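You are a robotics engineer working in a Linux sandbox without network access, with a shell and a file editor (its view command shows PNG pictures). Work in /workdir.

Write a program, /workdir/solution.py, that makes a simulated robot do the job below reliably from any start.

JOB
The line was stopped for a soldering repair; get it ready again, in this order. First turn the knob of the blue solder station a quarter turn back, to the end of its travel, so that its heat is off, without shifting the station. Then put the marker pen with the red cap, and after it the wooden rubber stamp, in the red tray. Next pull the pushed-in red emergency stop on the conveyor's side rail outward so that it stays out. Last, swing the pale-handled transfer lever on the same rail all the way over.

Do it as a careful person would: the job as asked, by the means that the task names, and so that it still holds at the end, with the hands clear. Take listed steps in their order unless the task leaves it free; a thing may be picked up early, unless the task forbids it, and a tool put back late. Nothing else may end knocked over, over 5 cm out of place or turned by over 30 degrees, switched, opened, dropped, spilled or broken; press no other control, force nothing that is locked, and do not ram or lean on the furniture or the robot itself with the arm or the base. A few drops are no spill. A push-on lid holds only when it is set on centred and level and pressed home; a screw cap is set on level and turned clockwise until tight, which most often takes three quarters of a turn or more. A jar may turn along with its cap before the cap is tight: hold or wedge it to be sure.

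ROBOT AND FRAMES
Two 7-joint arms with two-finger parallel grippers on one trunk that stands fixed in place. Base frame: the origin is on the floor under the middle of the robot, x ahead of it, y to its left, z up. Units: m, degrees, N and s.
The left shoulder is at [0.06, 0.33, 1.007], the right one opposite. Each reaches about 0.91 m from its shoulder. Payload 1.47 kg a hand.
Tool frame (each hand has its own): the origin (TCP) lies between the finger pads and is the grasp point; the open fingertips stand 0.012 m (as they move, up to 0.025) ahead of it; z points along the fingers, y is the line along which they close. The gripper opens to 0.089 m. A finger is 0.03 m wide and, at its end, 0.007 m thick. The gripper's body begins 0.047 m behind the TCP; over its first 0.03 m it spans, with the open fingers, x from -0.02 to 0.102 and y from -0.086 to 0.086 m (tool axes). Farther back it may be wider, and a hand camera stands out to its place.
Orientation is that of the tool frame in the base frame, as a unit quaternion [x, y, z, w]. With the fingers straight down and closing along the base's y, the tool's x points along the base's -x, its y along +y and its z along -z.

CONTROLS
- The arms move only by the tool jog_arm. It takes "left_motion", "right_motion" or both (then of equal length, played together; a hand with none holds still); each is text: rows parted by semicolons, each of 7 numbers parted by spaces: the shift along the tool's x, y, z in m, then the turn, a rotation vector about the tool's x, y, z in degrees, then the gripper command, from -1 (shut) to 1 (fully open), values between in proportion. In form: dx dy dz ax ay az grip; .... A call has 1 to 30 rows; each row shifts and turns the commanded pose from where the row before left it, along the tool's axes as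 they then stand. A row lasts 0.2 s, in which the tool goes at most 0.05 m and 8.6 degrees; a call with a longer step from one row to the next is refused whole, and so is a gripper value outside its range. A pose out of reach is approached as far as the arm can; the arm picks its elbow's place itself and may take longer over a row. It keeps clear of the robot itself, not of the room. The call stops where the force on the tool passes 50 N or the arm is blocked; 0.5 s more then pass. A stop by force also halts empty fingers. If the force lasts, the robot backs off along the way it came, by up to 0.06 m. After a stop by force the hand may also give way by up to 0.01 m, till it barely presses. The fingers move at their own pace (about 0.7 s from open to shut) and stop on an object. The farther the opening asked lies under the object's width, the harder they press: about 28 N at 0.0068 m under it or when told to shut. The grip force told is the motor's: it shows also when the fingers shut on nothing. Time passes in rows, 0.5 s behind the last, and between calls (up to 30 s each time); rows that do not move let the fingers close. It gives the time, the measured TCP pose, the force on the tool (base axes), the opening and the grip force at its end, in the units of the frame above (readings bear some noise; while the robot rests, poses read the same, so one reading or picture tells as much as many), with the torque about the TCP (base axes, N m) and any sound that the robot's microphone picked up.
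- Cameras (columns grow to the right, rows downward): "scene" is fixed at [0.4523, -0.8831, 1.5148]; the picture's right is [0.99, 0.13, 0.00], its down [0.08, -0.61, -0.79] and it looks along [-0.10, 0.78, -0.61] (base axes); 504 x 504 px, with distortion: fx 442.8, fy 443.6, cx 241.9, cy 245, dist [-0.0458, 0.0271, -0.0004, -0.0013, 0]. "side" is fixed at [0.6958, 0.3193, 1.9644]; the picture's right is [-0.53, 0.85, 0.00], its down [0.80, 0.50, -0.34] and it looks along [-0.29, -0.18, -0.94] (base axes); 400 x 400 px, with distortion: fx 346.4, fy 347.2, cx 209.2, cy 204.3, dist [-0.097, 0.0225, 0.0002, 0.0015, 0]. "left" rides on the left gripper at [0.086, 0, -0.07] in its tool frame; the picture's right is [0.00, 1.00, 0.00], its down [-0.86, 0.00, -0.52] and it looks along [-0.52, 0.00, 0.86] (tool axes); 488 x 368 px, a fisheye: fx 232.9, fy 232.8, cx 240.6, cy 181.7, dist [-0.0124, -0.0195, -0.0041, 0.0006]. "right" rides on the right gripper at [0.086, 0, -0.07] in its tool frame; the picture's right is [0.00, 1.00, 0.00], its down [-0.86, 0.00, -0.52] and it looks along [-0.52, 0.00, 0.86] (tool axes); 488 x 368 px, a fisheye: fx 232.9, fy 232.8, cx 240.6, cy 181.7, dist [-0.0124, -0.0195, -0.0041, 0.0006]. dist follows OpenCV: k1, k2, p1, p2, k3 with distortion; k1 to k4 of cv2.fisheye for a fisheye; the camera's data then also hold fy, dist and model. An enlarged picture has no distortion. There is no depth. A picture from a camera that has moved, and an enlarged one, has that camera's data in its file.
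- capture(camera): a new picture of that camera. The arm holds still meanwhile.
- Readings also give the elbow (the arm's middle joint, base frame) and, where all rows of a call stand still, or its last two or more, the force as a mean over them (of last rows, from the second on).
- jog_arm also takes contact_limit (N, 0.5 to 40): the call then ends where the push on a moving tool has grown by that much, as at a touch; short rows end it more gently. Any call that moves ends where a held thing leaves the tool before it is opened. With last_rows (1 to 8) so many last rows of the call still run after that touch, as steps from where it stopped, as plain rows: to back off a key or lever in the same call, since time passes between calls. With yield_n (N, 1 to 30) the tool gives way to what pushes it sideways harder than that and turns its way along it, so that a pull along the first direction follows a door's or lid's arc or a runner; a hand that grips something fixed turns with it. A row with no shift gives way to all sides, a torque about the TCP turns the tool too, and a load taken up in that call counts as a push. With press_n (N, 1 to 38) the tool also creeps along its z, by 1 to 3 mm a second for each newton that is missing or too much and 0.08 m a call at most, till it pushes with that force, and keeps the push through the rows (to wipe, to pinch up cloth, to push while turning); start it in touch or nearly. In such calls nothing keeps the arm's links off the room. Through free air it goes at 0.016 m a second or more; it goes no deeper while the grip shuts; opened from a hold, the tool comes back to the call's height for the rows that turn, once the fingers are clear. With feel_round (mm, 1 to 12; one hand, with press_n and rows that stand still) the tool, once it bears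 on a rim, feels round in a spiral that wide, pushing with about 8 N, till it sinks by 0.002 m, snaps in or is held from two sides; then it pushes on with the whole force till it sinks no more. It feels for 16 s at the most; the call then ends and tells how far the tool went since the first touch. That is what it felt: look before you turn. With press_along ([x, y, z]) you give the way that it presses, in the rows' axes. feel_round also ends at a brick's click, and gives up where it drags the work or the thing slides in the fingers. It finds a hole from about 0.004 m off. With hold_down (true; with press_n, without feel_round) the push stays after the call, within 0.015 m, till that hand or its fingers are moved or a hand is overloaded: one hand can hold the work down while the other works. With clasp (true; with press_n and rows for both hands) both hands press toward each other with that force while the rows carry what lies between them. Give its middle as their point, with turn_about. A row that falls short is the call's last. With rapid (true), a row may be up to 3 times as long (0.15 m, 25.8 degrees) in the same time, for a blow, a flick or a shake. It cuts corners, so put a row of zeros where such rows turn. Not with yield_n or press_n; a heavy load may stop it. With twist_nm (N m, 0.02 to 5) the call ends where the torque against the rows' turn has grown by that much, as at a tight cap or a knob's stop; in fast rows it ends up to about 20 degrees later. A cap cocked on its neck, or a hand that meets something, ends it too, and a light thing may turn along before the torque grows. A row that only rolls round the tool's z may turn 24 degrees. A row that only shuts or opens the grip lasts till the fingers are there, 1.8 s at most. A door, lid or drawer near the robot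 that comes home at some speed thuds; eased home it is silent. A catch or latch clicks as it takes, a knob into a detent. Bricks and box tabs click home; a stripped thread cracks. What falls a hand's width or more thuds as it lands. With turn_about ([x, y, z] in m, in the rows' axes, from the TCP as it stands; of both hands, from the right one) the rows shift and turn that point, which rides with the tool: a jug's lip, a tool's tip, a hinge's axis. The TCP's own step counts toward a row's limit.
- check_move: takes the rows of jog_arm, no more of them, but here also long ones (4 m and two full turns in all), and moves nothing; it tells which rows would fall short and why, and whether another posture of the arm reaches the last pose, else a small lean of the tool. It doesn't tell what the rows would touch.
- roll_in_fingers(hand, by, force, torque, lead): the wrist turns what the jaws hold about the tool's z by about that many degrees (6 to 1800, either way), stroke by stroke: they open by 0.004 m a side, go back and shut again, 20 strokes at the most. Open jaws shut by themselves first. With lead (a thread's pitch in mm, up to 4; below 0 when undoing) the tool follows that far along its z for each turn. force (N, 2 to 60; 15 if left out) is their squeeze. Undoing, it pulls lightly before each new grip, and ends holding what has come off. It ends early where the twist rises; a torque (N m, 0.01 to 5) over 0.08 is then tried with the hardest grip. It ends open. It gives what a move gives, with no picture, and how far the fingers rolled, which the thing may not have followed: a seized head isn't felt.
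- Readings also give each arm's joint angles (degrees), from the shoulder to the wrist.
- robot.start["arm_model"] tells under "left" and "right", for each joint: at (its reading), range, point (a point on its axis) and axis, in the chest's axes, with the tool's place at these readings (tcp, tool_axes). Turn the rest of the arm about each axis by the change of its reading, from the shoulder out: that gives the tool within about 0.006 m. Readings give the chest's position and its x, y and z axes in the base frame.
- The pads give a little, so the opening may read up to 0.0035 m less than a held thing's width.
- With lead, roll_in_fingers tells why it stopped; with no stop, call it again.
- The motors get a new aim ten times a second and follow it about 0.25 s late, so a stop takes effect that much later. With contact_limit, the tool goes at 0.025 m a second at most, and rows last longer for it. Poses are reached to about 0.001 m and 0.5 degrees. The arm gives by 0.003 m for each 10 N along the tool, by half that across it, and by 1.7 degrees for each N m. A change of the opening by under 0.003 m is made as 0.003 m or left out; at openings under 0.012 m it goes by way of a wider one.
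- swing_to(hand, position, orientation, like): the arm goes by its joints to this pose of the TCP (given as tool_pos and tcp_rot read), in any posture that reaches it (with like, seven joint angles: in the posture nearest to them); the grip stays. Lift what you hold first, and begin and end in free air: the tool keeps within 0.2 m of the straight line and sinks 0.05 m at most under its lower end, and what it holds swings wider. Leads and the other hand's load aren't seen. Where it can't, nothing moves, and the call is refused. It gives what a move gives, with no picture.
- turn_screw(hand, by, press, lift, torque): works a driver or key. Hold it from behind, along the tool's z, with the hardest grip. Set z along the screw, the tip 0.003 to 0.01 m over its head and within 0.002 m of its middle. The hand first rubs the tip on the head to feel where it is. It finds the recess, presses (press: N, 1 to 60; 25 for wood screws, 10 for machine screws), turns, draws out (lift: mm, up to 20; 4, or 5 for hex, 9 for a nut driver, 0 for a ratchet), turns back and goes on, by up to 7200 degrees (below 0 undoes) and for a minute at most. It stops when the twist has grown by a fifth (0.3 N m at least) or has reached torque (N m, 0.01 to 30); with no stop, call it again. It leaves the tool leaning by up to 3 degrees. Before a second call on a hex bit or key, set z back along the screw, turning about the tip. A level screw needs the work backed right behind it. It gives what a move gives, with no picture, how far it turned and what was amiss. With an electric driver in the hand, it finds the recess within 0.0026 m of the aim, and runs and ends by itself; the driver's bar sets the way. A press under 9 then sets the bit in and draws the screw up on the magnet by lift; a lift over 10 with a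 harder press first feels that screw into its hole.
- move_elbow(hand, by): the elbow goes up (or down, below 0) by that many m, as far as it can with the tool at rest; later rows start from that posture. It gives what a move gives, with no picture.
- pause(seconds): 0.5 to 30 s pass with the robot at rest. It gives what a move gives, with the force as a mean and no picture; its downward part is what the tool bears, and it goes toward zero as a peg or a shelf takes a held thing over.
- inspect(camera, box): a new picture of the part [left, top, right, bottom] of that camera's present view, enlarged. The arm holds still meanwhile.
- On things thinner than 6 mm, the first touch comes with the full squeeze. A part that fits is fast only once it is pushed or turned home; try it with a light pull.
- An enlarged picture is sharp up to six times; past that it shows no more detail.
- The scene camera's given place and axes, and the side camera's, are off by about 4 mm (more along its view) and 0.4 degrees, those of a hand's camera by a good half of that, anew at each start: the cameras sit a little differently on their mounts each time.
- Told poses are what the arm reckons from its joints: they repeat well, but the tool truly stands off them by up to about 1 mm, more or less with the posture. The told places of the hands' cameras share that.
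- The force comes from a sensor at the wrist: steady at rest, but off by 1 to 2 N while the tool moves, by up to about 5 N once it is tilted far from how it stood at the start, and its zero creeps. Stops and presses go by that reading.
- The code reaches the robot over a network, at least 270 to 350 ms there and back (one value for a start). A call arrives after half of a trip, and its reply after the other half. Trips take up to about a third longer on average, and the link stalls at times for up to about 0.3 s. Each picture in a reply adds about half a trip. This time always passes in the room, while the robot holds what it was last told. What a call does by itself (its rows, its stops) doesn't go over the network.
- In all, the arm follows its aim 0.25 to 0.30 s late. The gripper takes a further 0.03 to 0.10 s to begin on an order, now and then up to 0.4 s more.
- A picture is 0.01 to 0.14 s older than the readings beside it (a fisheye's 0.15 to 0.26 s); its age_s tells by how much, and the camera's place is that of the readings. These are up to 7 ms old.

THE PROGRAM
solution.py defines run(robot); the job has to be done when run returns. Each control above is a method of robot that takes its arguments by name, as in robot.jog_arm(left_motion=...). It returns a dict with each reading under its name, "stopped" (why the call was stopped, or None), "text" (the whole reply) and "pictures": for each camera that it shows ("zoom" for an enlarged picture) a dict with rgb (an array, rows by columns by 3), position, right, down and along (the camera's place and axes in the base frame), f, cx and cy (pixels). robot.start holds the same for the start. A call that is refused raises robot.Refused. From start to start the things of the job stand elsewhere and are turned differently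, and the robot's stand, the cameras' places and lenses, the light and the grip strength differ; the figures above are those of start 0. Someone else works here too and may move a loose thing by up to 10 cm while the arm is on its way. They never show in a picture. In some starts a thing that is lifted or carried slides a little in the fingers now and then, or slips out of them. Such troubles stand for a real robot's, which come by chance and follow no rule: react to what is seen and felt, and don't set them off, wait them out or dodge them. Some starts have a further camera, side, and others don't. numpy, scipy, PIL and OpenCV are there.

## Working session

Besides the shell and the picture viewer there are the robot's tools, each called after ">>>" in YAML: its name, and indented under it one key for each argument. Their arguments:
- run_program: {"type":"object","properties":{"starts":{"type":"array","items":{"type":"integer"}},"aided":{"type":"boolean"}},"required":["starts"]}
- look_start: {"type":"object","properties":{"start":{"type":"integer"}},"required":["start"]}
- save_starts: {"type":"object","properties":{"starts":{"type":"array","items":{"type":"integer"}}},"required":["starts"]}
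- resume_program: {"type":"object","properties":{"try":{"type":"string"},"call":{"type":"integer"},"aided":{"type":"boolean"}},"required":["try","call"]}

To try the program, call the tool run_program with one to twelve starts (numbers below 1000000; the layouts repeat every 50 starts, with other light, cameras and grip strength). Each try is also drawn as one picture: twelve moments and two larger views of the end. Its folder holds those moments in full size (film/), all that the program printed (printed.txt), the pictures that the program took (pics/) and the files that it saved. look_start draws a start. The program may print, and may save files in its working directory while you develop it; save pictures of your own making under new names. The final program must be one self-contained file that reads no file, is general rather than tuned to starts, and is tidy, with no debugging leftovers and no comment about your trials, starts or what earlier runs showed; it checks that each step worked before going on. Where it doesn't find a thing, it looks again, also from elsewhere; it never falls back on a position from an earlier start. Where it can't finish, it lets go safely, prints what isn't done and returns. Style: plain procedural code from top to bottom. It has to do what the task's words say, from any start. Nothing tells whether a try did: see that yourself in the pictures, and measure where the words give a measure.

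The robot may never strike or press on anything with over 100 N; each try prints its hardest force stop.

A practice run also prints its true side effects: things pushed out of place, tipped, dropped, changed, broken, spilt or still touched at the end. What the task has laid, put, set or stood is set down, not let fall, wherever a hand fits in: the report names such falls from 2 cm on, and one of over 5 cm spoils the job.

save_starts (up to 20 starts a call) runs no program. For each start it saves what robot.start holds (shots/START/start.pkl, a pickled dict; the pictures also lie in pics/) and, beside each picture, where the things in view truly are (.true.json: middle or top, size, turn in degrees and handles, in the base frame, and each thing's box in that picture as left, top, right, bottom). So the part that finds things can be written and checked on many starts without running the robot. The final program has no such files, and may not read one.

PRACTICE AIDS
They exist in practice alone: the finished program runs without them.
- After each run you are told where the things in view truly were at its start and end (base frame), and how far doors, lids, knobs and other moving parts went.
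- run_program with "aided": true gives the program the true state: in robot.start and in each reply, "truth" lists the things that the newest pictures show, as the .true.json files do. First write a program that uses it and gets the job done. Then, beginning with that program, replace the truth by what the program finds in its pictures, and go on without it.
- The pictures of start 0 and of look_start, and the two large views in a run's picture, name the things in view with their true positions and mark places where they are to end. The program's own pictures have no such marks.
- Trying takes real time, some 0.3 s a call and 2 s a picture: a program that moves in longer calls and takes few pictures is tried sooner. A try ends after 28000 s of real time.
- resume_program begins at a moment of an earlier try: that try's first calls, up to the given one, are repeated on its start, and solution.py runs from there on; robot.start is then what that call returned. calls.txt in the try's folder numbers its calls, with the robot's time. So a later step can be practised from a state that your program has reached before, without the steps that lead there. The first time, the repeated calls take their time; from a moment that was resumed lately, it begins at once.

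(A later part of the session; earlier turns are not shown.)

View /workdir/v/a.png

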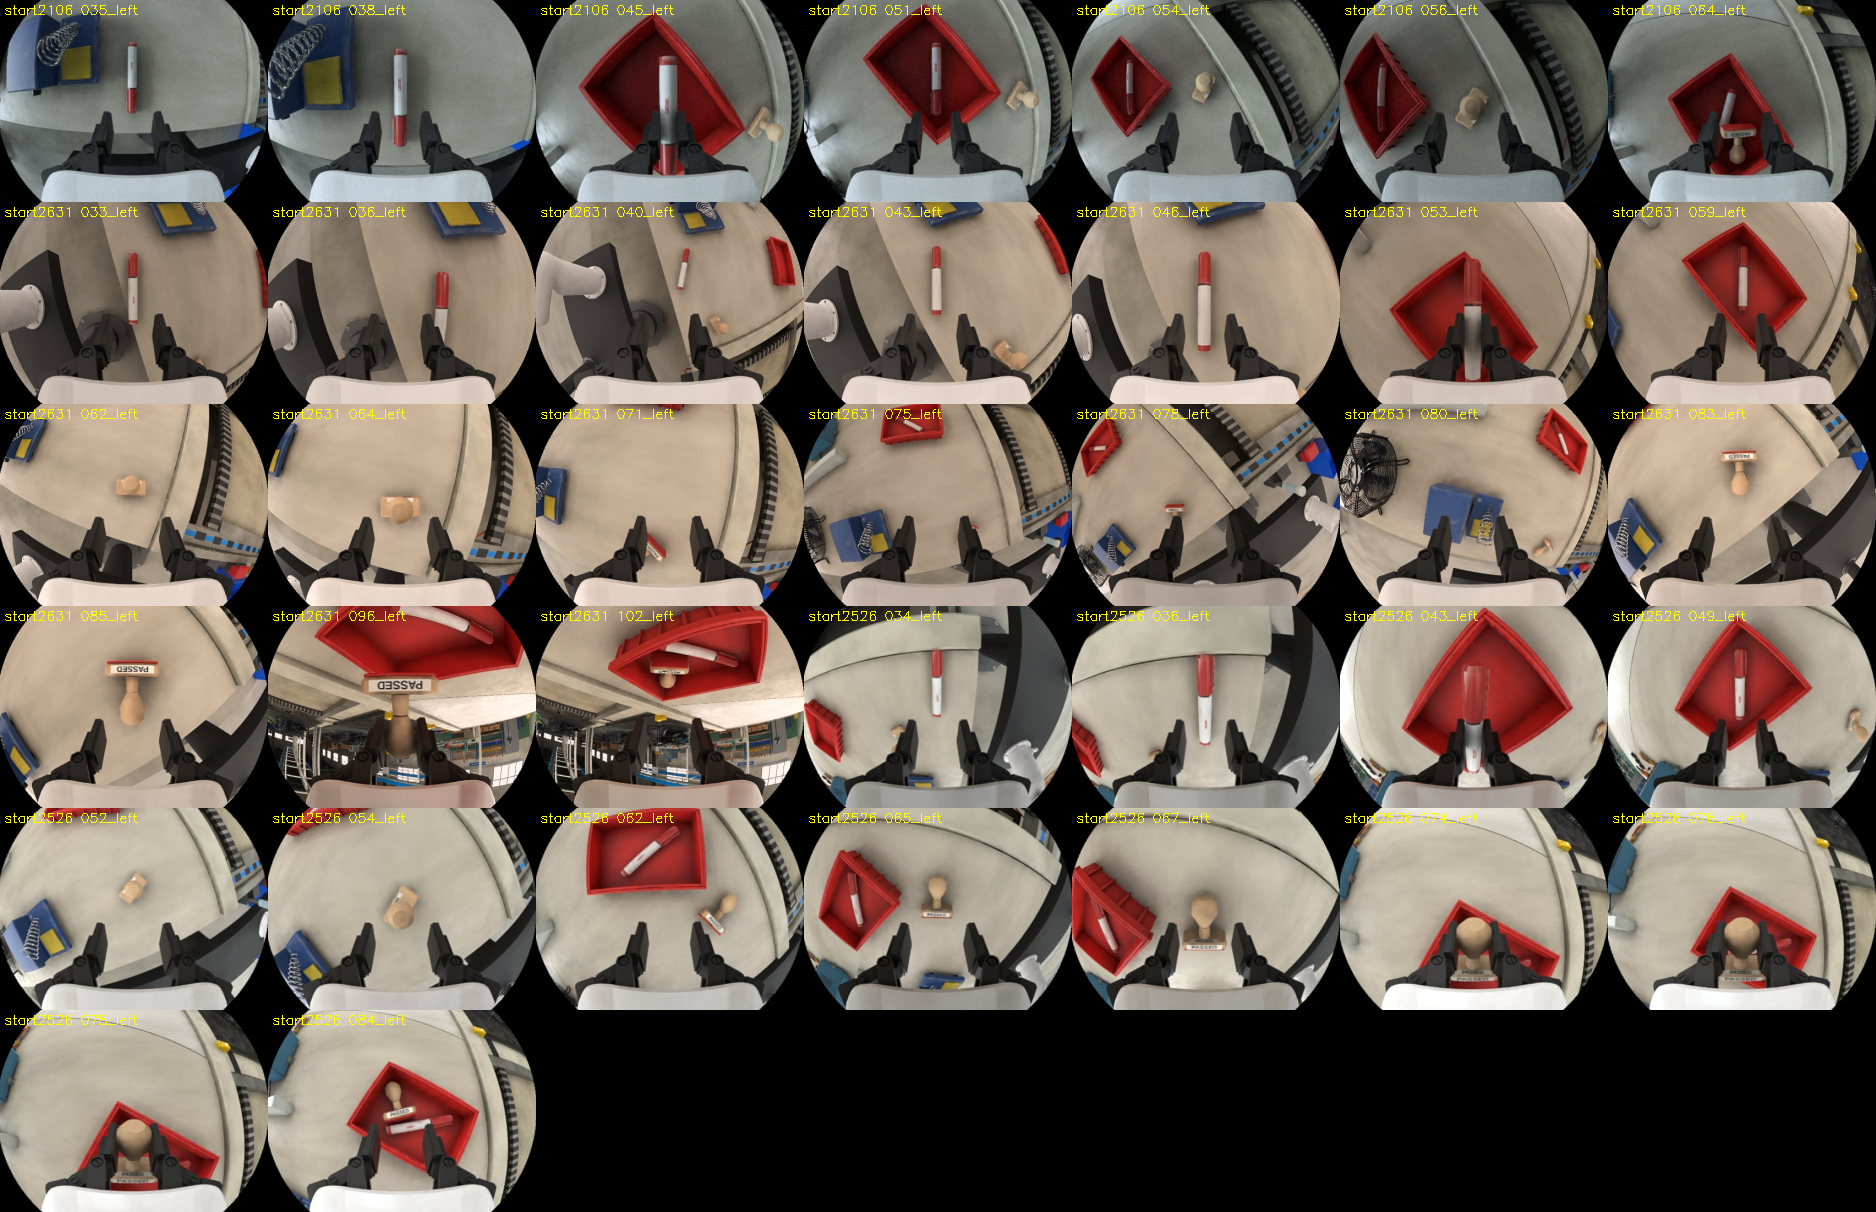

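View /workdir/v/b.png

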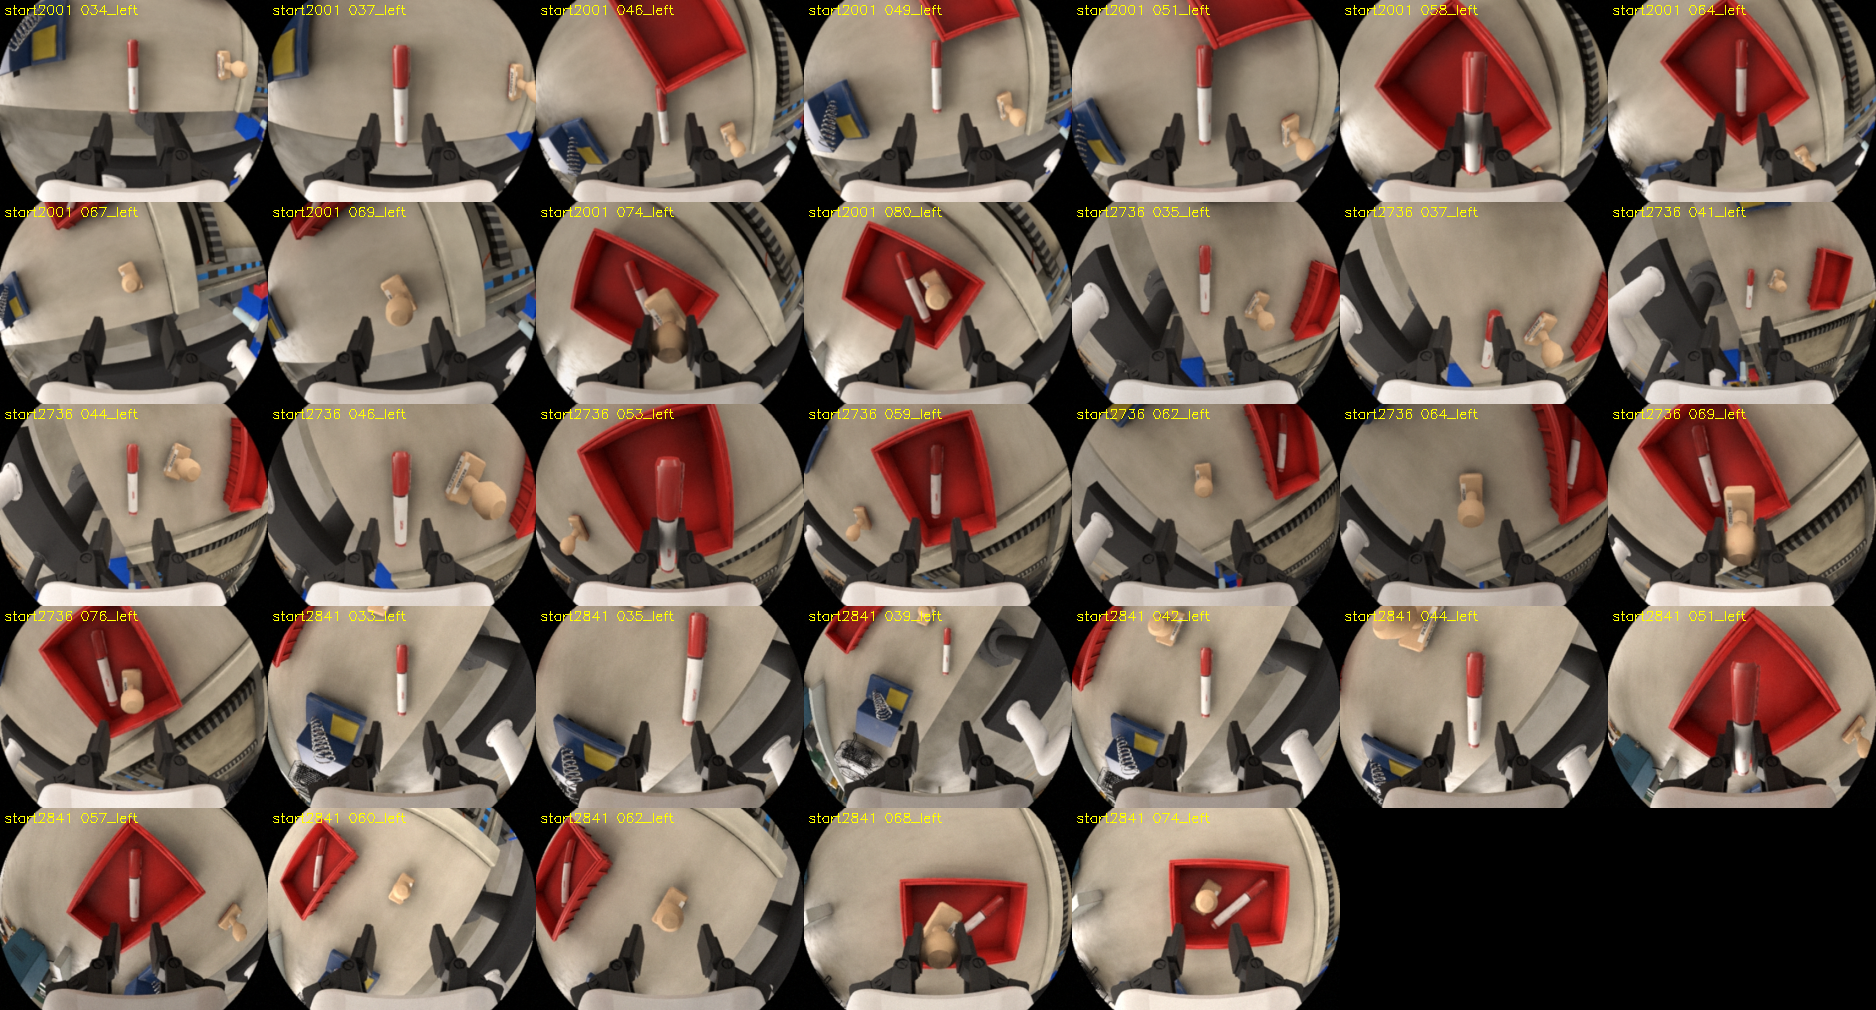

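View /workdir/v/c.png

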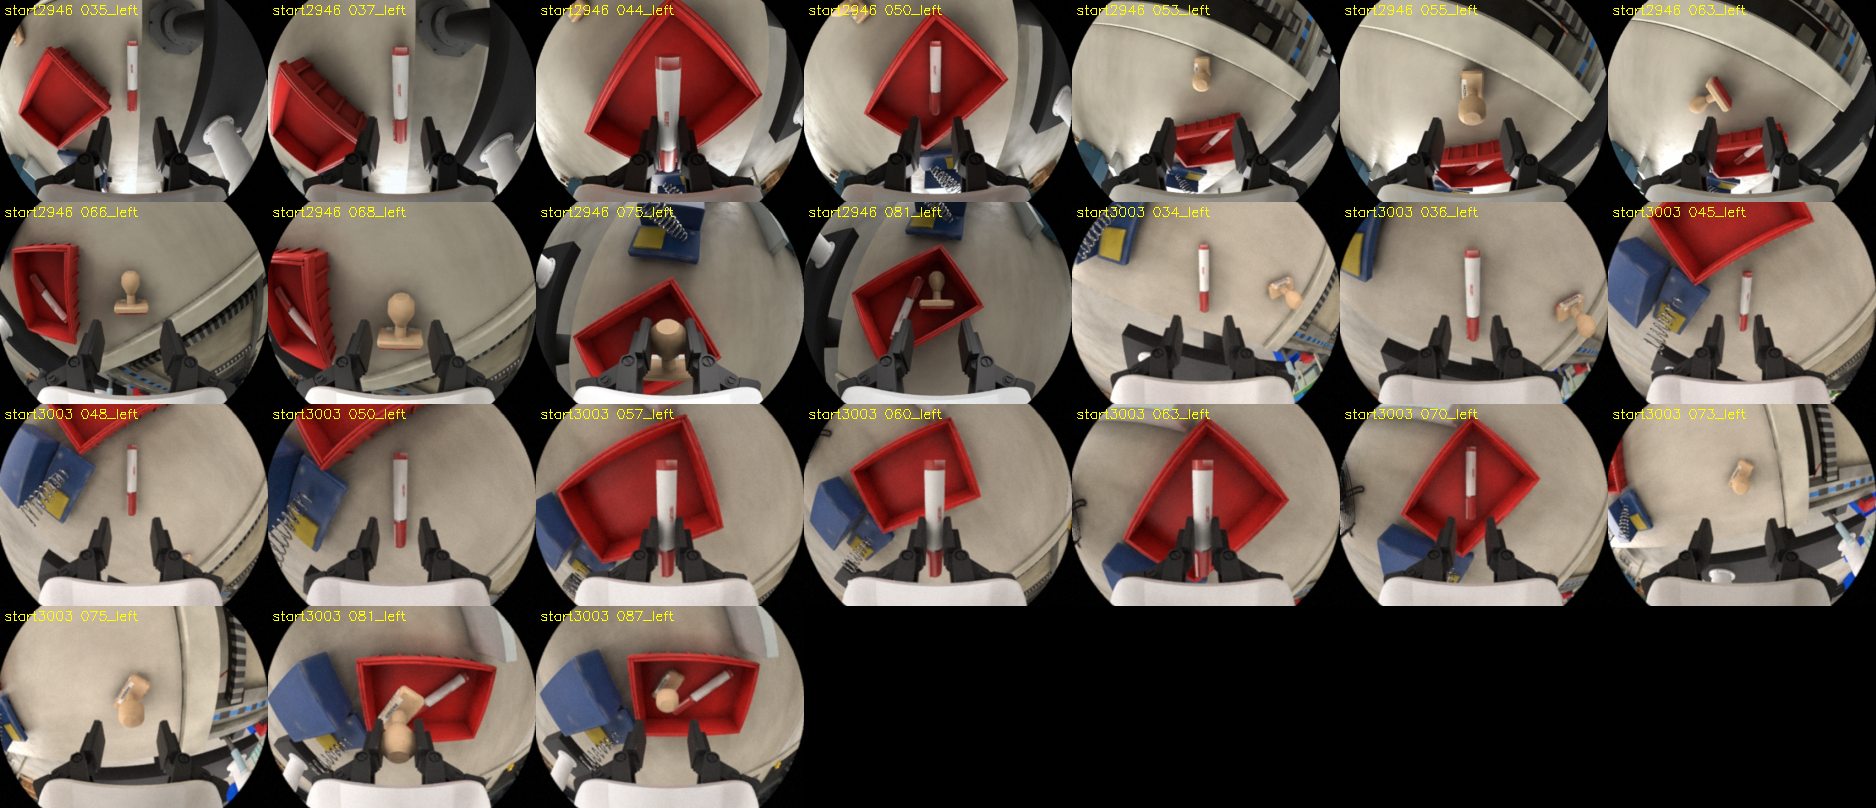

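>>> run_program:
  starts: [7000,7102,7204,7305,7407,7508,7609,7710,7812,7913,8014,8115]

```text
start 7000: the program ran to its end; ended at 165 s after 78 calls; force stops 0; side effects: none; picture: runs/028_start7000/film.png
truly, at the start (base frame, m): solder station heat knob middle [0.481, 0.528, 0.793], turned to 90.0 degrees (shut 0.0, open 270.0); marker pen middle [0.534, 0.295, 0.774], turned 163.0 degrees; red reject tray top [0.807, 0.266, 0.769], turned 82.0 degrees; rubber stamp middle [0.484, 0.13, 0.803], turned 78.0 degrees; emergency stop middle [0.35, -0.43, 0.774], slid to 0.012 (shut 0.0, open 0.012); transfer lever middle [0.338, -0.21, 0.822], turned to 0.0 degrees (shut 0.0, open 50.0); solder station middle [0.562, 0.48, 0.833], turned -90.0 degrees
truly, at the end (base frame, m): solder station heat knob middle [0.48, 0.527, 0.793], turned to 0.0 degrees (shut 0.0, open 270.0); marker pen middle [0.83, 0.266, 0.778], turned -97.0 degrees; red reject tray top [0.807, 0.266, 0.769], turned 82.0 degrees; rubber stamp middle [0.784, 0.299, 0.807], turned 76.0 degrees; emergency stop middle [0.35, -0.43, 0.786], slid to 0.0 (shut 0.0, open 0.012); transfer lever middle [0.338, -0.117, 0.778], turned to 50.0 degrees (shut 0.0, open 50.0); solder station middle [0.562, 0.48, 0.833], turned -90.0 degrees; red reject tray middle [0.807, 0.266, 0.79], turned 82.0 degrees; small axial fan middle [0.62, 0.87, 0.843], turned 110.0 degrees
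truly, parts that move: solder station heat knob turns from 0 (shut) to 270 (open) degrees: 90 at the start, -0 to 90.2 on the way, 0 at the end; emergency stop slides from 0 (shut) to 12 (open) mm: 12 at the start, -0 to 12 on the way, 0 at the end; transfer lever turns from 0 (shut) to 50 (open) degrees: 0 at the start, 0 to 50 on the way, 50 at the end; fan impeller turns from 0 (shut) to 360 (open) degrees: -0 at the start, -0 to -0 on the way, -0 at the end
Done: turn the heat off
Done: put the marker in the tray
Done: put the stamp in the tray
Done: pull the emergency stop out
Done: swing the lever over

start 7102: the program ran to its end; ended at 173 s after 78 calls; force stops 0; side effects: none; picture: runs/028_start7102/film.png
truly, at the start (base frame, m): solder station heat knob middle [0.43, 0.528, 0.793], turned to 90.0 degrees (shut 0.0, open 270.0); marker pen middle [0.368, 0.127, 0.774], turned 124.0 degrees; red reject tray top [0.853, 0.193, 0.769], turned -141.0 degrees; rubber stamp middle [0.496, 0.169, 0.803], turned 6.0 degrees; emergency stop middle [0.3, -0.43, 0.774], slid to 0.012 (shut 0.0, open 0.012); transfer lever middle [0.288, -0.21, 0.822], turned to 0.0 degrees (shut 0.0, open 50.0); solder station middle [0.512, 0.48, 0.833], turned -90.0 degrees
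truly, at the end (base frame, m): solder station heat knob middle [0.43, 0.528, 0.793], turned to 0.4 degrees (shut 0.0, open 270.0); marker pen middle [0.843, 0.187, 0.778], turned 179.0 degrees; red reject tray top [0.853, 0.193, 0.769], turned -141.0 degrees; rubber stamp middle [0.861, 0.231, 0.807], turned 8.0 degrees; emergency stop middle [0.3, -0.43, 0.786], slid to 0.0 (shut 0.0, open 0.012); transfer lever middle [0.288, -0.116, 0.778], turned to 50.0 degrees (shut 0.0, open 50.0); solder station middle [0.512, 0.48, 0.833], turned -90.0 degrees; small axial fan middle [0.57, 0.87, 0.843], turned 110.0 degrees
truly, parts that move: solder station heat knob turns from 0 (shut) to 270 (open) degrees: 90 at the start, 0 to 90.3 on the way, 0.4 at the end; emergency stop slides from 0 (shut) to 12 (open) mm: 12 at the start, 0 to 12 on the way, 0 at the end; transfer lever turns from 0 (shut) to 50 (open) degrees: 0 at the start, 0 to 50 on the way, 50 at the end; fan impeller turns from 0 (shut) to 360 (open) degrees: -0 at the start, -0 to -0 on the way, -0 at the end
Done: turn the heat off
Done: put the marker in the tray
Done: put the stamp in the tray
Done: pull the emergency stop out
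Done: swing the lever over

start 7204: the program ran to its end; ended at 162 s after 76 calls; force stops 0; side effects: none; picture: runs/028_start7204/film.png
truly, at the start (base frame, m): solder station heat knob middle [0.38, 0.578, 0.793], turned to 90.0 degrees (shut 0.0, open 270.0); marker pen middle [0.364, 0.096, 0.774], turned 153.0 degrees; red reject tray top [0.679, 0.22, 0.769], turned -29.0 degrees; rubber stamp middle [0.574, 0.063, 0.803], turned -104.0 degrees; emergency stop middle [0.25, -0.38, 0.774], slid to 0.012 (shut 0.0, open 0.012); transfer lever middle [0.238, -0.16, 0.822], turned to 0.0 degrees (shut 0.0, open 50.0); red reject tray middle [0.679, 0.22, 0.79], turned -29.0 degrees; solder station middle [0.462, 0.53, 0.833], turned -90.0 degrees
truly, at the end (base frame, m): solder station heat knob middle [0.38, 0.577, 0.793], turned to 0.0 degrees (shut 0.0, open 270.0); marker pen middle [0.693, 0.227, 0.779], turned 173.0 degrees; red reject tray top [0.679, 0.22, 0.769], turned -29.0 degrees; rubber stamp middle [0.71, 0.177, 0.807], turned -29.0 degrees; emergency stop middle [0.25, -0.38, 0.786], slid to 0.0001 (shut 0.0, open 0.012); transfer lever middle [0.238, -0.066, 0.778], turned to 50.0 degrees (shut 0.0, open 50.0); solder station middle [0.461, 0.53, 0.833], turned -90.0 degrees; red reject tray middle [0.679, 0.22, 0.79], turned -29.0 degrees
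truly, parts that move: solder station heat knob turns from 0 (shut) to 270 (open) degrees: 90 at the start, -0 to 90.4 on the way, 0 at the end; emergency stop slides from 0 (shut) to 12 (open) mm: 12 at the start, -0 to 12 on the way, 0.1 at the end; transfer lever turns from 0 (shut) to 50 (open) degrees: 0 at the start, 0 to 50 on the way, 50 at the end; fan impeller turns from 0 (shut) to 360 (open) degrees: -0 at the start, -0 to -0 on the way, -0 at the end
Done: turn the heat off
Done: put the marker in the tray
Done: put the stamp in the tray
Done: pull the emergency stop out
Done: swing the lever over

start 7305: the program ran to its end; ended at 163 s after 78 calls; force stops 0; side effects: none; picture: runs/028_start7305/film.png
truly, at the start (base frame, m): solder station heat knob middle [0.381, 0.528, 0.793], turned to 90.0 degrees (shut 0.0, open 270.0); marker pen middle [0.46, 0.165, 0.774], turned -6.0 degrees; red reject tray top [0.668, 0.093, 0.769], turned 155.0 degrees; rubber stamp middle [0.5, 0.053, 0.803], turned 60.0 degrees; emergency stop middle [0.25, -0.43, 0.774], slid to 0.012 (shut 0.0, open 0.012); transfer lever middle [0.238, -0.21, 0.822], turned to 0.0 degrees (shut 0.0, open 50.0); red reject tray middle [0.668, 0.093, 0.79], turned 155.0 degrees
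truly, at the end (base frame, m): solder station heat knob middle [0.38, 0.526, 0.793], turned to 0.0 degrees (shut 0.0, open 270.0); marker pen middle [0.666, 0.082, 0.778], turned -4.0 degrees; red reject tray top [0.668, 0.093, 0.769], turned 155.0 degrees; rubber stamp middle [0.635, 0.133, 0.807], turned -24.0 degrees; emergency stop middle [0.25, -0.43, 0.786], slid to 0.0 (shut 0.0, open 0.012); transfer lever middle [0.238, -0.117, 0.778], turned to 50.0 degrees (shut 0.0, open 50.0); solder station middle [0.462, 0.479, 0.833], turned -89.0 degrees
truly, parts that move: solder station heat knob turns from 0 (shut) to 270 (open) degrees: 90 at the start, 0 to 90.6 on the way, 0 at the end; emergency stop slides from 0 (shut) to 12 (open) mm: 12 at the start, -0 to 12 on the way, 0 at the end; transfer lever turns from 0 (shut) to 50 (open) degrees: 0 at the start, 0 to 50 on the way, 50 at the end; fan impeller turns from 0 (shut) to 360 (open) degrees: -0 at the start, -0 to -0 on the way, -0 at the end
Done: turn the heat off
Done: put the marker in the tray
Done: put the stamp in the tray
Done: pull the emergency stop out
Done: swing the lever over

start 7407: the program ran to its end; ended at 174 s after 79 calls; force stops 0; side effects: none; picture: runs/028_start7407/film.png
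truly, at the start (base frame, m): solder station heat knob middle [0.38, 0.478, 0.793], turned to 90.0 degrees (shut 0.0, open 270.0); marker pen middle [0.416, 0.154, 0.774], turned 4.0 degrees; red reject tray top [0.617, 0.113, 0.769], turned -62.0 degrees; rubber stamp middle [0.43, -0.001, 0.803], turned -8.0 degrees; emergency stop middle [0.25, -0.48, 0.774], slid to 0.012 (shut 0.0, open 0.012); transfer lever middle [0.238, -0.26, 0.822], turned to 0.0 degrees (shut 0.0, open 50.0); red reject tray middle [0.617, 0.113, 0.79], turned -62.0 degrees; solder station middle [0.462, 0.43, 0.833], turned -90.0 degrees
truly, at the end (base frame, m): solder station heat knob middle [0.38, 0.477, 0.793], turned to 0.0 degrees (shut 0.0, open 270.0); marker pen middle [0.607, 0.107, 0.778], turned -41.0 degrees; red reject tray top [0.617, 0.113, 0.769], turned -62.0 degrees; rubber stamp middle [0.615, 0.168, 0.807], turned 128.0 degrees; emergency stop middle [0.25, -0.48, 0.786], slid to 0.0001 (shut 0.0, open 0.012); transfer lever middle [0.238, -0.166, 0.778], turned to 50.0 degrees (shut 0.0, open 50.0); solder station middle [0.461, 0.43, 0.833], turned -90.0 degrees; small axial fan middle [0.52, 0.82, 0.843], turned 110.0 degrees; fan impeller middle [0.52, 0.82, 0.811], turned to -0.0 degrees (shut 0.0, open 360.0)
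truly, parts that move: solder station heat knob turns from 0 (shut) to 270 (open) degrees: 90 at the start, -0 to 90.9 on the way, 0 at the end; emergency stop slides from 0 (shut) to 12 (open) mm: 12 at the start, -0 to 12 on the way, 0.1 at the end; transfer lever turns from 0 (shut) to 50 (open) degrees: 0 at the start, 0 to 50 on the way, 50 at the end; fan impeller turns from 0 (shut) to 360 (open) degrees: -0 at the start, -0 to -0 on the way, -0 at the end
Done: turn the heat off
Done: put the marker in the tray
Done: put the stamp in the tray
Done: pull the emergency stop out
Done: swing the lever over

start 7508: the program ran to its end; ended at 167 s after 79 calls; force stops 0; side effects: none; picture: runs/028_start7508/film.png
truly, at the start (base frame, m): solder station heat knob middle [0.381, 0.478, 0.793], turned to 90.0 degrees (shut 0.0, open 270.0); marker pen middle [0.373, 0.035, 0.774], turned 119.0 degrees; red reject tray top [0.682, 0.366, 0.769], turned 55.0 degrees; rubber stamp middle [0.591, 0.057, 0.803], turned -152.0 degrees; emergency stop middle [0.25, -0.48, 0.774], slid to 0.012 (shut 0.0, open 0.012); transfer lever middle [0.238, -0.26, 0.822], turned to 0.0 degrees (shut 0.0, open 50.0); solder station middle [0.462, 0.43, 0.833], turned -90.0 degrees
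truly, at the end (base frame, m): solder station heat knob middle [0.38, 0.477, 0.793], turned to 0.0 degrees (shut 0.0, open 270.0); marker pen middle [0.67, 0.36, 0.778], turned -153.0 degrees; red reject tray top [0.682, 0.366, 0.769], turned 55.0 degrees; rubber stamp middle [0.68, 0.406, 0.807], turned -155.0 degrees; emergency stop middle [0.25, -0.48, 0.786], slid to 0.0 (shut 0.0, open 0.012); transfer lever middle [0.238, -0.167, 0.778], turned to 50.0 degrees (shut 0.0, open 50.0); solder station middle [0.462, 0.43, 0.833], turned -90.0 degrees; red reject tray middle [0.682, 0.366, 0.79], turned 55.0 degrees; small axial fan middle [0.52, 0.82, 0.843], turned 110.0 degrees; fan impeller middle [0.52, 0.82, 0.811], turned to -0.0 degrees (shut 0.0, open 360.0)
truly, parts that move: solder station heat knob turns from 0 (shut) to 270 (open) degrees: 90 at the start, -0 to 90 on the way, 0 at the end; emergency stop slides from 0 (shut) to 12 (open) mm: 12 at the start, -0 to 12 on the way, 0 at the end; transfer lever turns from 0 (shut) to 50 (open) degrees: 0 at the start, 0 to 50 on the way, 50 at the end; fan impeller turns from 0 (shut) to 360 (open) degrees: -0 at the start, -0 to -0 on the way, -0 at the end
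Done: turn the heat off
Done: put the marker in the tray
Done: put the stamp in the tray
Done: pull the emergency stop out
Done: swing the lever over

start 7609: the program ran to its end; ended at 163 s after 79 calls; force stops 0; side effects: none; picture: runs/028_start7609/film.png
truly, at the start (base frame, m): solder station heat knob middle [0.43, 0.528, 0.793], turned to 90.0 degrees (shut 0.0, open 270.0); marker pen middle [0.449, 0.215, 0.774], turned -31.0 degrees; red reject tray top [0.668, 0.177, 0.769], turned -83.0 degrees; rubber stamp middle [0.496, 0.105, 0.803], turned 77.0 degrees; emergency stop middle [0.3, -0.43, 0.774], slid to 0.012 (shut 0.0, open 0.012); transfer lever middle [0.288, -0.21, 0.822], turned to 0.0 degrees (shut 0.0, open 50.0); red reject tray middle [0.668, 0.177, 0.79], turned -83.0 degrees; solder station middle [0.512, 0.48, 0.833], turned -90.0 degrees
truly, at the end (base frame, m): solder station heat knob middle [0.43, 0.528, 0.793], turned to 0.0 degrees (shut 0.0, open 270.0); marker pen middle [0.669, 0.16, 0.778], turned -43.0 degrees; red reject tray top [0.668, 0.177, 0.769], turned -83.0 degrees; rubber stamp middle [0.673, 0.226, 0.807], turned 149.0 degrees; emergency stop middle [0.3, -0.43, 0.786], slid to 0.0001 (shut 0.0, open 0.012); transfer lever middle [0.288, -0.116, 0.778], turned to 50.0 degrees (shut 0.0, open 50.0); solder station middle [0.512, 0.48, 0.833], turned -90.0 degrees; red reject tray middle [0.668, 0.177, 0.79], turned -83.0 degrees; small axial fan middle [0.57, 0.87, 0.843], turned 110.0 degrees
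truly, parts that move: solder station heat knob turns from 0 (shut) to 270 (open) degrees: 90 at the start, -0 to 90.4 on the way, 0 at the end; emergency stop slides from 0 (shut) to 12 (open) mm: 12 at the start, -0 to 12 on the way, 0.1 at the end; transfer lever turns from 0 (shut) to 50 (open) degrees: 0 at the start, 0 to 50 on the way, 50 at the end; fan impeller turns from 0 (shut) to 360 (open) degrees: -0 at the start, -0 to -0 on the way, -0 at the end
Done: turn the heat off
Done: put the marker in the tray
Done: put the stamp in the tray
Done: pull the emergency stop out
Done: swing the lever over

start 7710: the program ran to its end; ended at 168 s after 78 calls; force stops 0; side effects: none; picture: runs/028_start7710/film.png
truly, at the start (base frame, m): solder station heat knob middle [0.43, 0.528, 0.793], turned to 90.0 degrees (shut 0.0, open 270.0); marker pen middle [0.416, 0.105, 0.774], turned -113.0 degrees; red reject tray top [0.623, 0.243, 0.769], turned -97.0 degrees; rubber stamp middle [0.767, 0.051, 0.803], turned -145.0 degrees; emergency stop middle [0.3, -0.43, 0.774], slid to 0.012 (shut 0.0, open 0.012); transfer lever middle [0.288, -0.21, 0.822], turned to 0.0 degrees (shut 0.0, open 50.0); red reject tray middle [0.623, 0.243, 0.79], turned -97.0 degrees; solder station middle [0.512, 0.48, 0.833], turned -90.0 degrees
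truly, at the end (base frame, m): solder station heat knob middle [0.43, 0.527, 0.793], turned to 0.0 degrees (shut 0.0, open 270.0); marker pen middle [0.633, 0.242, 0.778], turned -77.0 degrees; red reject tray top [0.623, 0.243, 0.769], turned -97.0 degrees; rubber stamp middle [0.593, 0.199, 0.807], turned -97.0 degrees; emergency stop middle [0.3, -0.43, 0.786], slid to 0.0 (shut 0.0, open 0.012); transfer lever middle [0.288, -0.116, 0.778], turned to 50.0 degrees (shut 0.0, open 50.0); solder station middle [0.512, 0.48, 0.833], turned -90.0 degrees; red reject tray middle [0.623, 0.243, 0.79], turned -97.0 degrees; small axial fan middle [0.57, 0.87, 0.843], turned 110.0 degrees
truly, parts that move: solder station heat knob turns from 0 (shut) to 270 (open) degrees: 90 at the start, -0 to 90.2 on the way, 0 at the end; emergency stop slides from 0 (shut) to 12 (open) mm: 12 at the start, -0 to 12 on the way, 0 at the end; transfer lever turns from 0 (shut) to 50 (open) degrees: 0 at the start, 0 to 50 on the way, 50 at the end; fan impeller turns from 0 (shut) to 360 (open) degrees: -0 at the start, -0 to -0 on the way, -0 at the end
Done: turn the heat off
Done: put the marker in the tray
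Done: put the stamp in the tray
Done: pull the emergency stop out
Done: swing the lever over

start 7812: the program ran to its end; ended at 172 s after 77 calls; force stops 0; side effects: none; picture: runs/028_start7812/film.png
truly, at the start (base frame, m): solder station heat knob middle [0.381, 0.478, 0.793], turned to 90.0 degrees (shut 0.0, open 270.0); marker pen middle [0.372, -0.028, 0.774], turned 155.0 degrees; red reject tray top [0.826, 0.248, 0.769], turned 133.0 degrees; rubber stamp middle [0.526, -0.015, 0.803], turned 38.0 degrees; emergency stop middle [0.25, -0.48, 0.774], slid to 0.012 (shut 0.0, open 0.012); transfer lever middle [0.238, -0.26, 0.822], turned to 0.0 degrees (shut 0.0, open 50.0)
truly, at the end (base frame, m): solder station heat knob middle [0.38, 0.477, 0.793], turned to 0.0 degrees (shut 0.0, open 270.0); marker pen middle [0.816, 0.261, 0.778], turned 173.0 degrees; red reject tray top [0.826, 0.248, 0.769], turned 133.0 degrees; rubber stamp middle [0.852, 0.205, 0.807], turned 12.0 degrees; emergency stop middle [0.25, -0.48, 0.786], slid to 0.0 (shut 0.0, open 0.012); transfer lever middle [0.238, -0.167, 0.778], turned to 50.0 degrees (shut 0.0, open 50.0); solder station middle [0.461, 0.43, 0.833], turned -90.0 degrees; small axial fan middle [0.52, 0.82, 0.843], turned 110.0 degrees; red reject tray middle [0.826, 0.248, 0.79], turned 133.0 degrees; fan impeller middle [0.52, 0.82, 0.811], turned to -0.0 degrees (shut 0.0, open 360.0)
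truly, parts that move: solder station heat knob turns from 0 (shut) to 270 (open) degrees: 90 at the start, -0 to 90.2 on the way, 0 at the end; emergency stop slides from 0 (shut) to 12 (open) mm: 12 at the start, -0 to 12 on the way, 0 at the end; transfer lever turns from 0 (shut) to 50 (open) degrees: 0 at the start, 0 to 50 on the way, 50 at the end; fan impeller turns from 0 (shut) to 360 (open) degrees: -0 at the start, -0 to -0 on the way, -0 at the end
Done: turn the heat off
Done: put the marker in the tray
Done: put the stamp in the tray
Done: pull the emergency stop out
Done: swing the lever over

start 7913: the program ran to its end; ended at 169 s after 78 calls; force stops 0; side effects: none; picture: runs/028_start7913/film.png
truly, at the start (base frame, m): solder station heat knob middle [0.381, 0.528, 0.793], turned to 90.0 degrees (shut 0.0, open 270.0); marker pen middle [0.427, 0.27, 0.774], turned -7.0 degrees; red reject tray top [0.729, 0.378, 0.769], turned 166.0 degrees; rubber stamp middle [0.502, 0.177, 0.803], turned 93.0 degrees; emergency stop middle [0.25, -0.43, 0.774], slid to 0.012 (shut 0.0, open 0.012); transfer lever middle [0.238, -0.21, 0.822], turned to 0.0 degrees (shut 0.0, open 50.0); solder station middle [0.462, 0.48, 0.833], turned -90.0 degrees
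truly, at the end (base frame, m): solder station heat knob middle [0.38, 0.527, 0.793], turned to 0.0 degrees (shut 0.0, open 270.0); marker pen middle [0.732, 0.389, 0.778], turned 6.0 degrees; red reject tray top [0.729, 0.378, 0.769], turned 166.0 degrees; rubber stamp middle [0.754, 0.35, 0.807], turned 154.0 degrees; emergency stop middle [0.25, -0.43, 0.786], slid to 0.0 (shut 0.0, open 0.012); transfer lever middle [0.238, -0.117, 0.778], turned to 50.0 degrees (shut 0.0, open 50.0); solder station middle [0.462, 0.48, 0.833], turned -90.0 degrees; red reject tray middle [0.729, 0.378, 0.79], turned 166.0 degrees
truly, parts that move: solder station heat knob turns from 0 (shut) to 270 (open) degrees: 90 at the start, -0 to 90 on the way, 0 at the end; emergency stop slides from 0 (shut) to 12 (open) mm: 12 at the start, -0 to 12 on the way, 0 at the end; transfer lever turns from 0 (shut) to 50 (open) degrees: 0 at the start, 0 to 50 on the way, 50 at the end; fan impeller turns from 0 (shut) to 360 (open) degrees: -0 at the start, -0 to -0 on the way, -0 at the end
Done: turn the heat off
Done: put the marker in the tray
Done: put the stamp in the tray
Done: pull the emergency stop out
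Done: swing the lever over

start 8014: the program ran to its end; ended at 169 s after 79 calls; force stops 0; side effects: none; picture: runs/028_start8014/film.png
truly, at the start (base frame, m): solder station heat knob middle [0.43, 0.578, 0.793], turned to 90.0 degrees (shut 0.0, open 270.0); marker pen middle [0.452, 0.208, 0.774], turned -112.0 degrees; red reject tray top [0.75, 0.325, 0.769], turned -81.0 degrees; rubber stamp middle [0.607, 0.112, 0.803], turned -136.0 degrees; emergency stop middle [0.3, -0.38, 0.774], slid to 0.012 (shut 0.0, open 0.012); transfer lever middle [0.288, -0.16, 0.822], turned to 0.0 degrees (shut 0.0, open 50.0)
truly, at the end (base frame, m): solder station heat knob middle [0.43, 0.578, 0.793], turned to 0.0 degrees (shut 0.0, open 270.0); marker pen middle [0.737, 0.324, 0.778], turned -101.0 degrees; red reject tray top [0.75, 0.325, 0.769], turned -81.0 degrees; rubber stamp middle [0.776, 0.301, 0.807], turned -112.0 degrees; emergency stop middle [0.3, -0.38, 0.786], slid to 0.0001 (shut 0.0, open 0.012); transfer lever middle [0.288, -0.066, 0.778], turned to 50.0 degrees (shut 0.0, open 50.0); solder station middle [0.511, 0.53, 0.833], turned -90.0 degrees; red reject tray middle [0.75, 0.325, 0.79], turned -81.0 degrees
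truly, parts that move: solder station heat knob turns from 0 (shut) to 270 (open) degrees: 90 at the start, -0 to 90.2 on the way, 0 at the end; emergency stop slides from 0 (shut) to 12 (open) mm: 12 at the start, -0 to 12 on the way, 0.1 at the end; transfer lever turns from 0 (shut) to 50 (open) degrees: 0 at the start, 0 to 50 on the way, 50 at the end; fan impeller turns from 0 (shut) to 360 (open) degrees: -0 at the start, -0 to -0 on the way, -0 at the end
Done: turn the heat off
Done: put the marker in the tray
Done: put the stamp in the tray
Done: pull the emergency stop out
Done: swing the lever over

start 8115: the program ran to its end; ended at 169 s after 77 calls; force stops 0; side effects: none; picture: runs/028_start8115/film.png
truly, at the start (base frame, m): solder station heat knob middle [0.431, 0.478, 0.793], turned to 90.0 degrees (shut 0.0, open 270.0); marker pen middle [0.368, 0.179, 0.774], turned -84.0 degrees; red reject tray top [0.723, 0.149, 0.769], turned 113.0 degrees; rubber stamp middle [0.422, 0.037, 0.803], turned -69.0 degrees; emergency stop middle [0.3, -0.48, 0.774], slid to 0.012 (shut 0.0, open 0.012); transfer lever middle [0.288, -0.26, 0.822], turned to 0.0 degrees (shut 0.0, open 50.0); solder station middle [0.512, 0.43, 0.833], turned -90.0 degrees; red reject tray middle [0.723, 0.149, 0.79], turned 113.0 degrees
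truly, at the end (base frame, m): solder station heat knob middle [0.43, 0.476, 0.793], turned to 0.0 degrees (shut 0.0, open 270.0); marker pen middle [0.712, 0.141, 0.778], turned -87.0 degrees; red reject tray top [0.723, 0.149, 0.769], turned 113.0 degrees; rubber stamp middle [0.764, 0.112, 0.807], turned -60.0 degrees; emergency stop middle [0.3, -0.48, 0.786], slid to 0.0 (shut 0.0, open 0.012); transfer lever middle [0.288, -0.167, 0.778], turned to 50.0 degrees (shut 0.0, open 50.0); solder station middle [0.512, 0.429, 0.833], turned -90.0 degrees; small axial fan middle [0.57, 0.82, 0.843], turned 110.0 degrees; fan impeller middle [0.57, 0.82, 0.811], turned to -0.0 degrees (shut 0.0, open 360.0)
truly, parts that move: solder station heat knob turns from 0 (shut) to 270 (open) degrees: 90 at the start, -0 to 90.2 on the way, 0 at the end; emergency stop slides from 0 (shut) to 12 (open) mm: 12 at the start, -0 to 12 on the way, 0 at the end; transfer lever turns from 0 (shut) to 50 (open) degrees: 0 at the start, 0 to 50 on the way, 50 at the end; fan impeller turns from 0 (shut) to 360 (open) degrees: -0 at the start, -0 to -0 on the way, -0 at the end
Done: turn the heat off
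Done: put the marker in the tray
Done: put the stamp in the tray
Done: pull the emergency stop out
Done: swing the lever over
```

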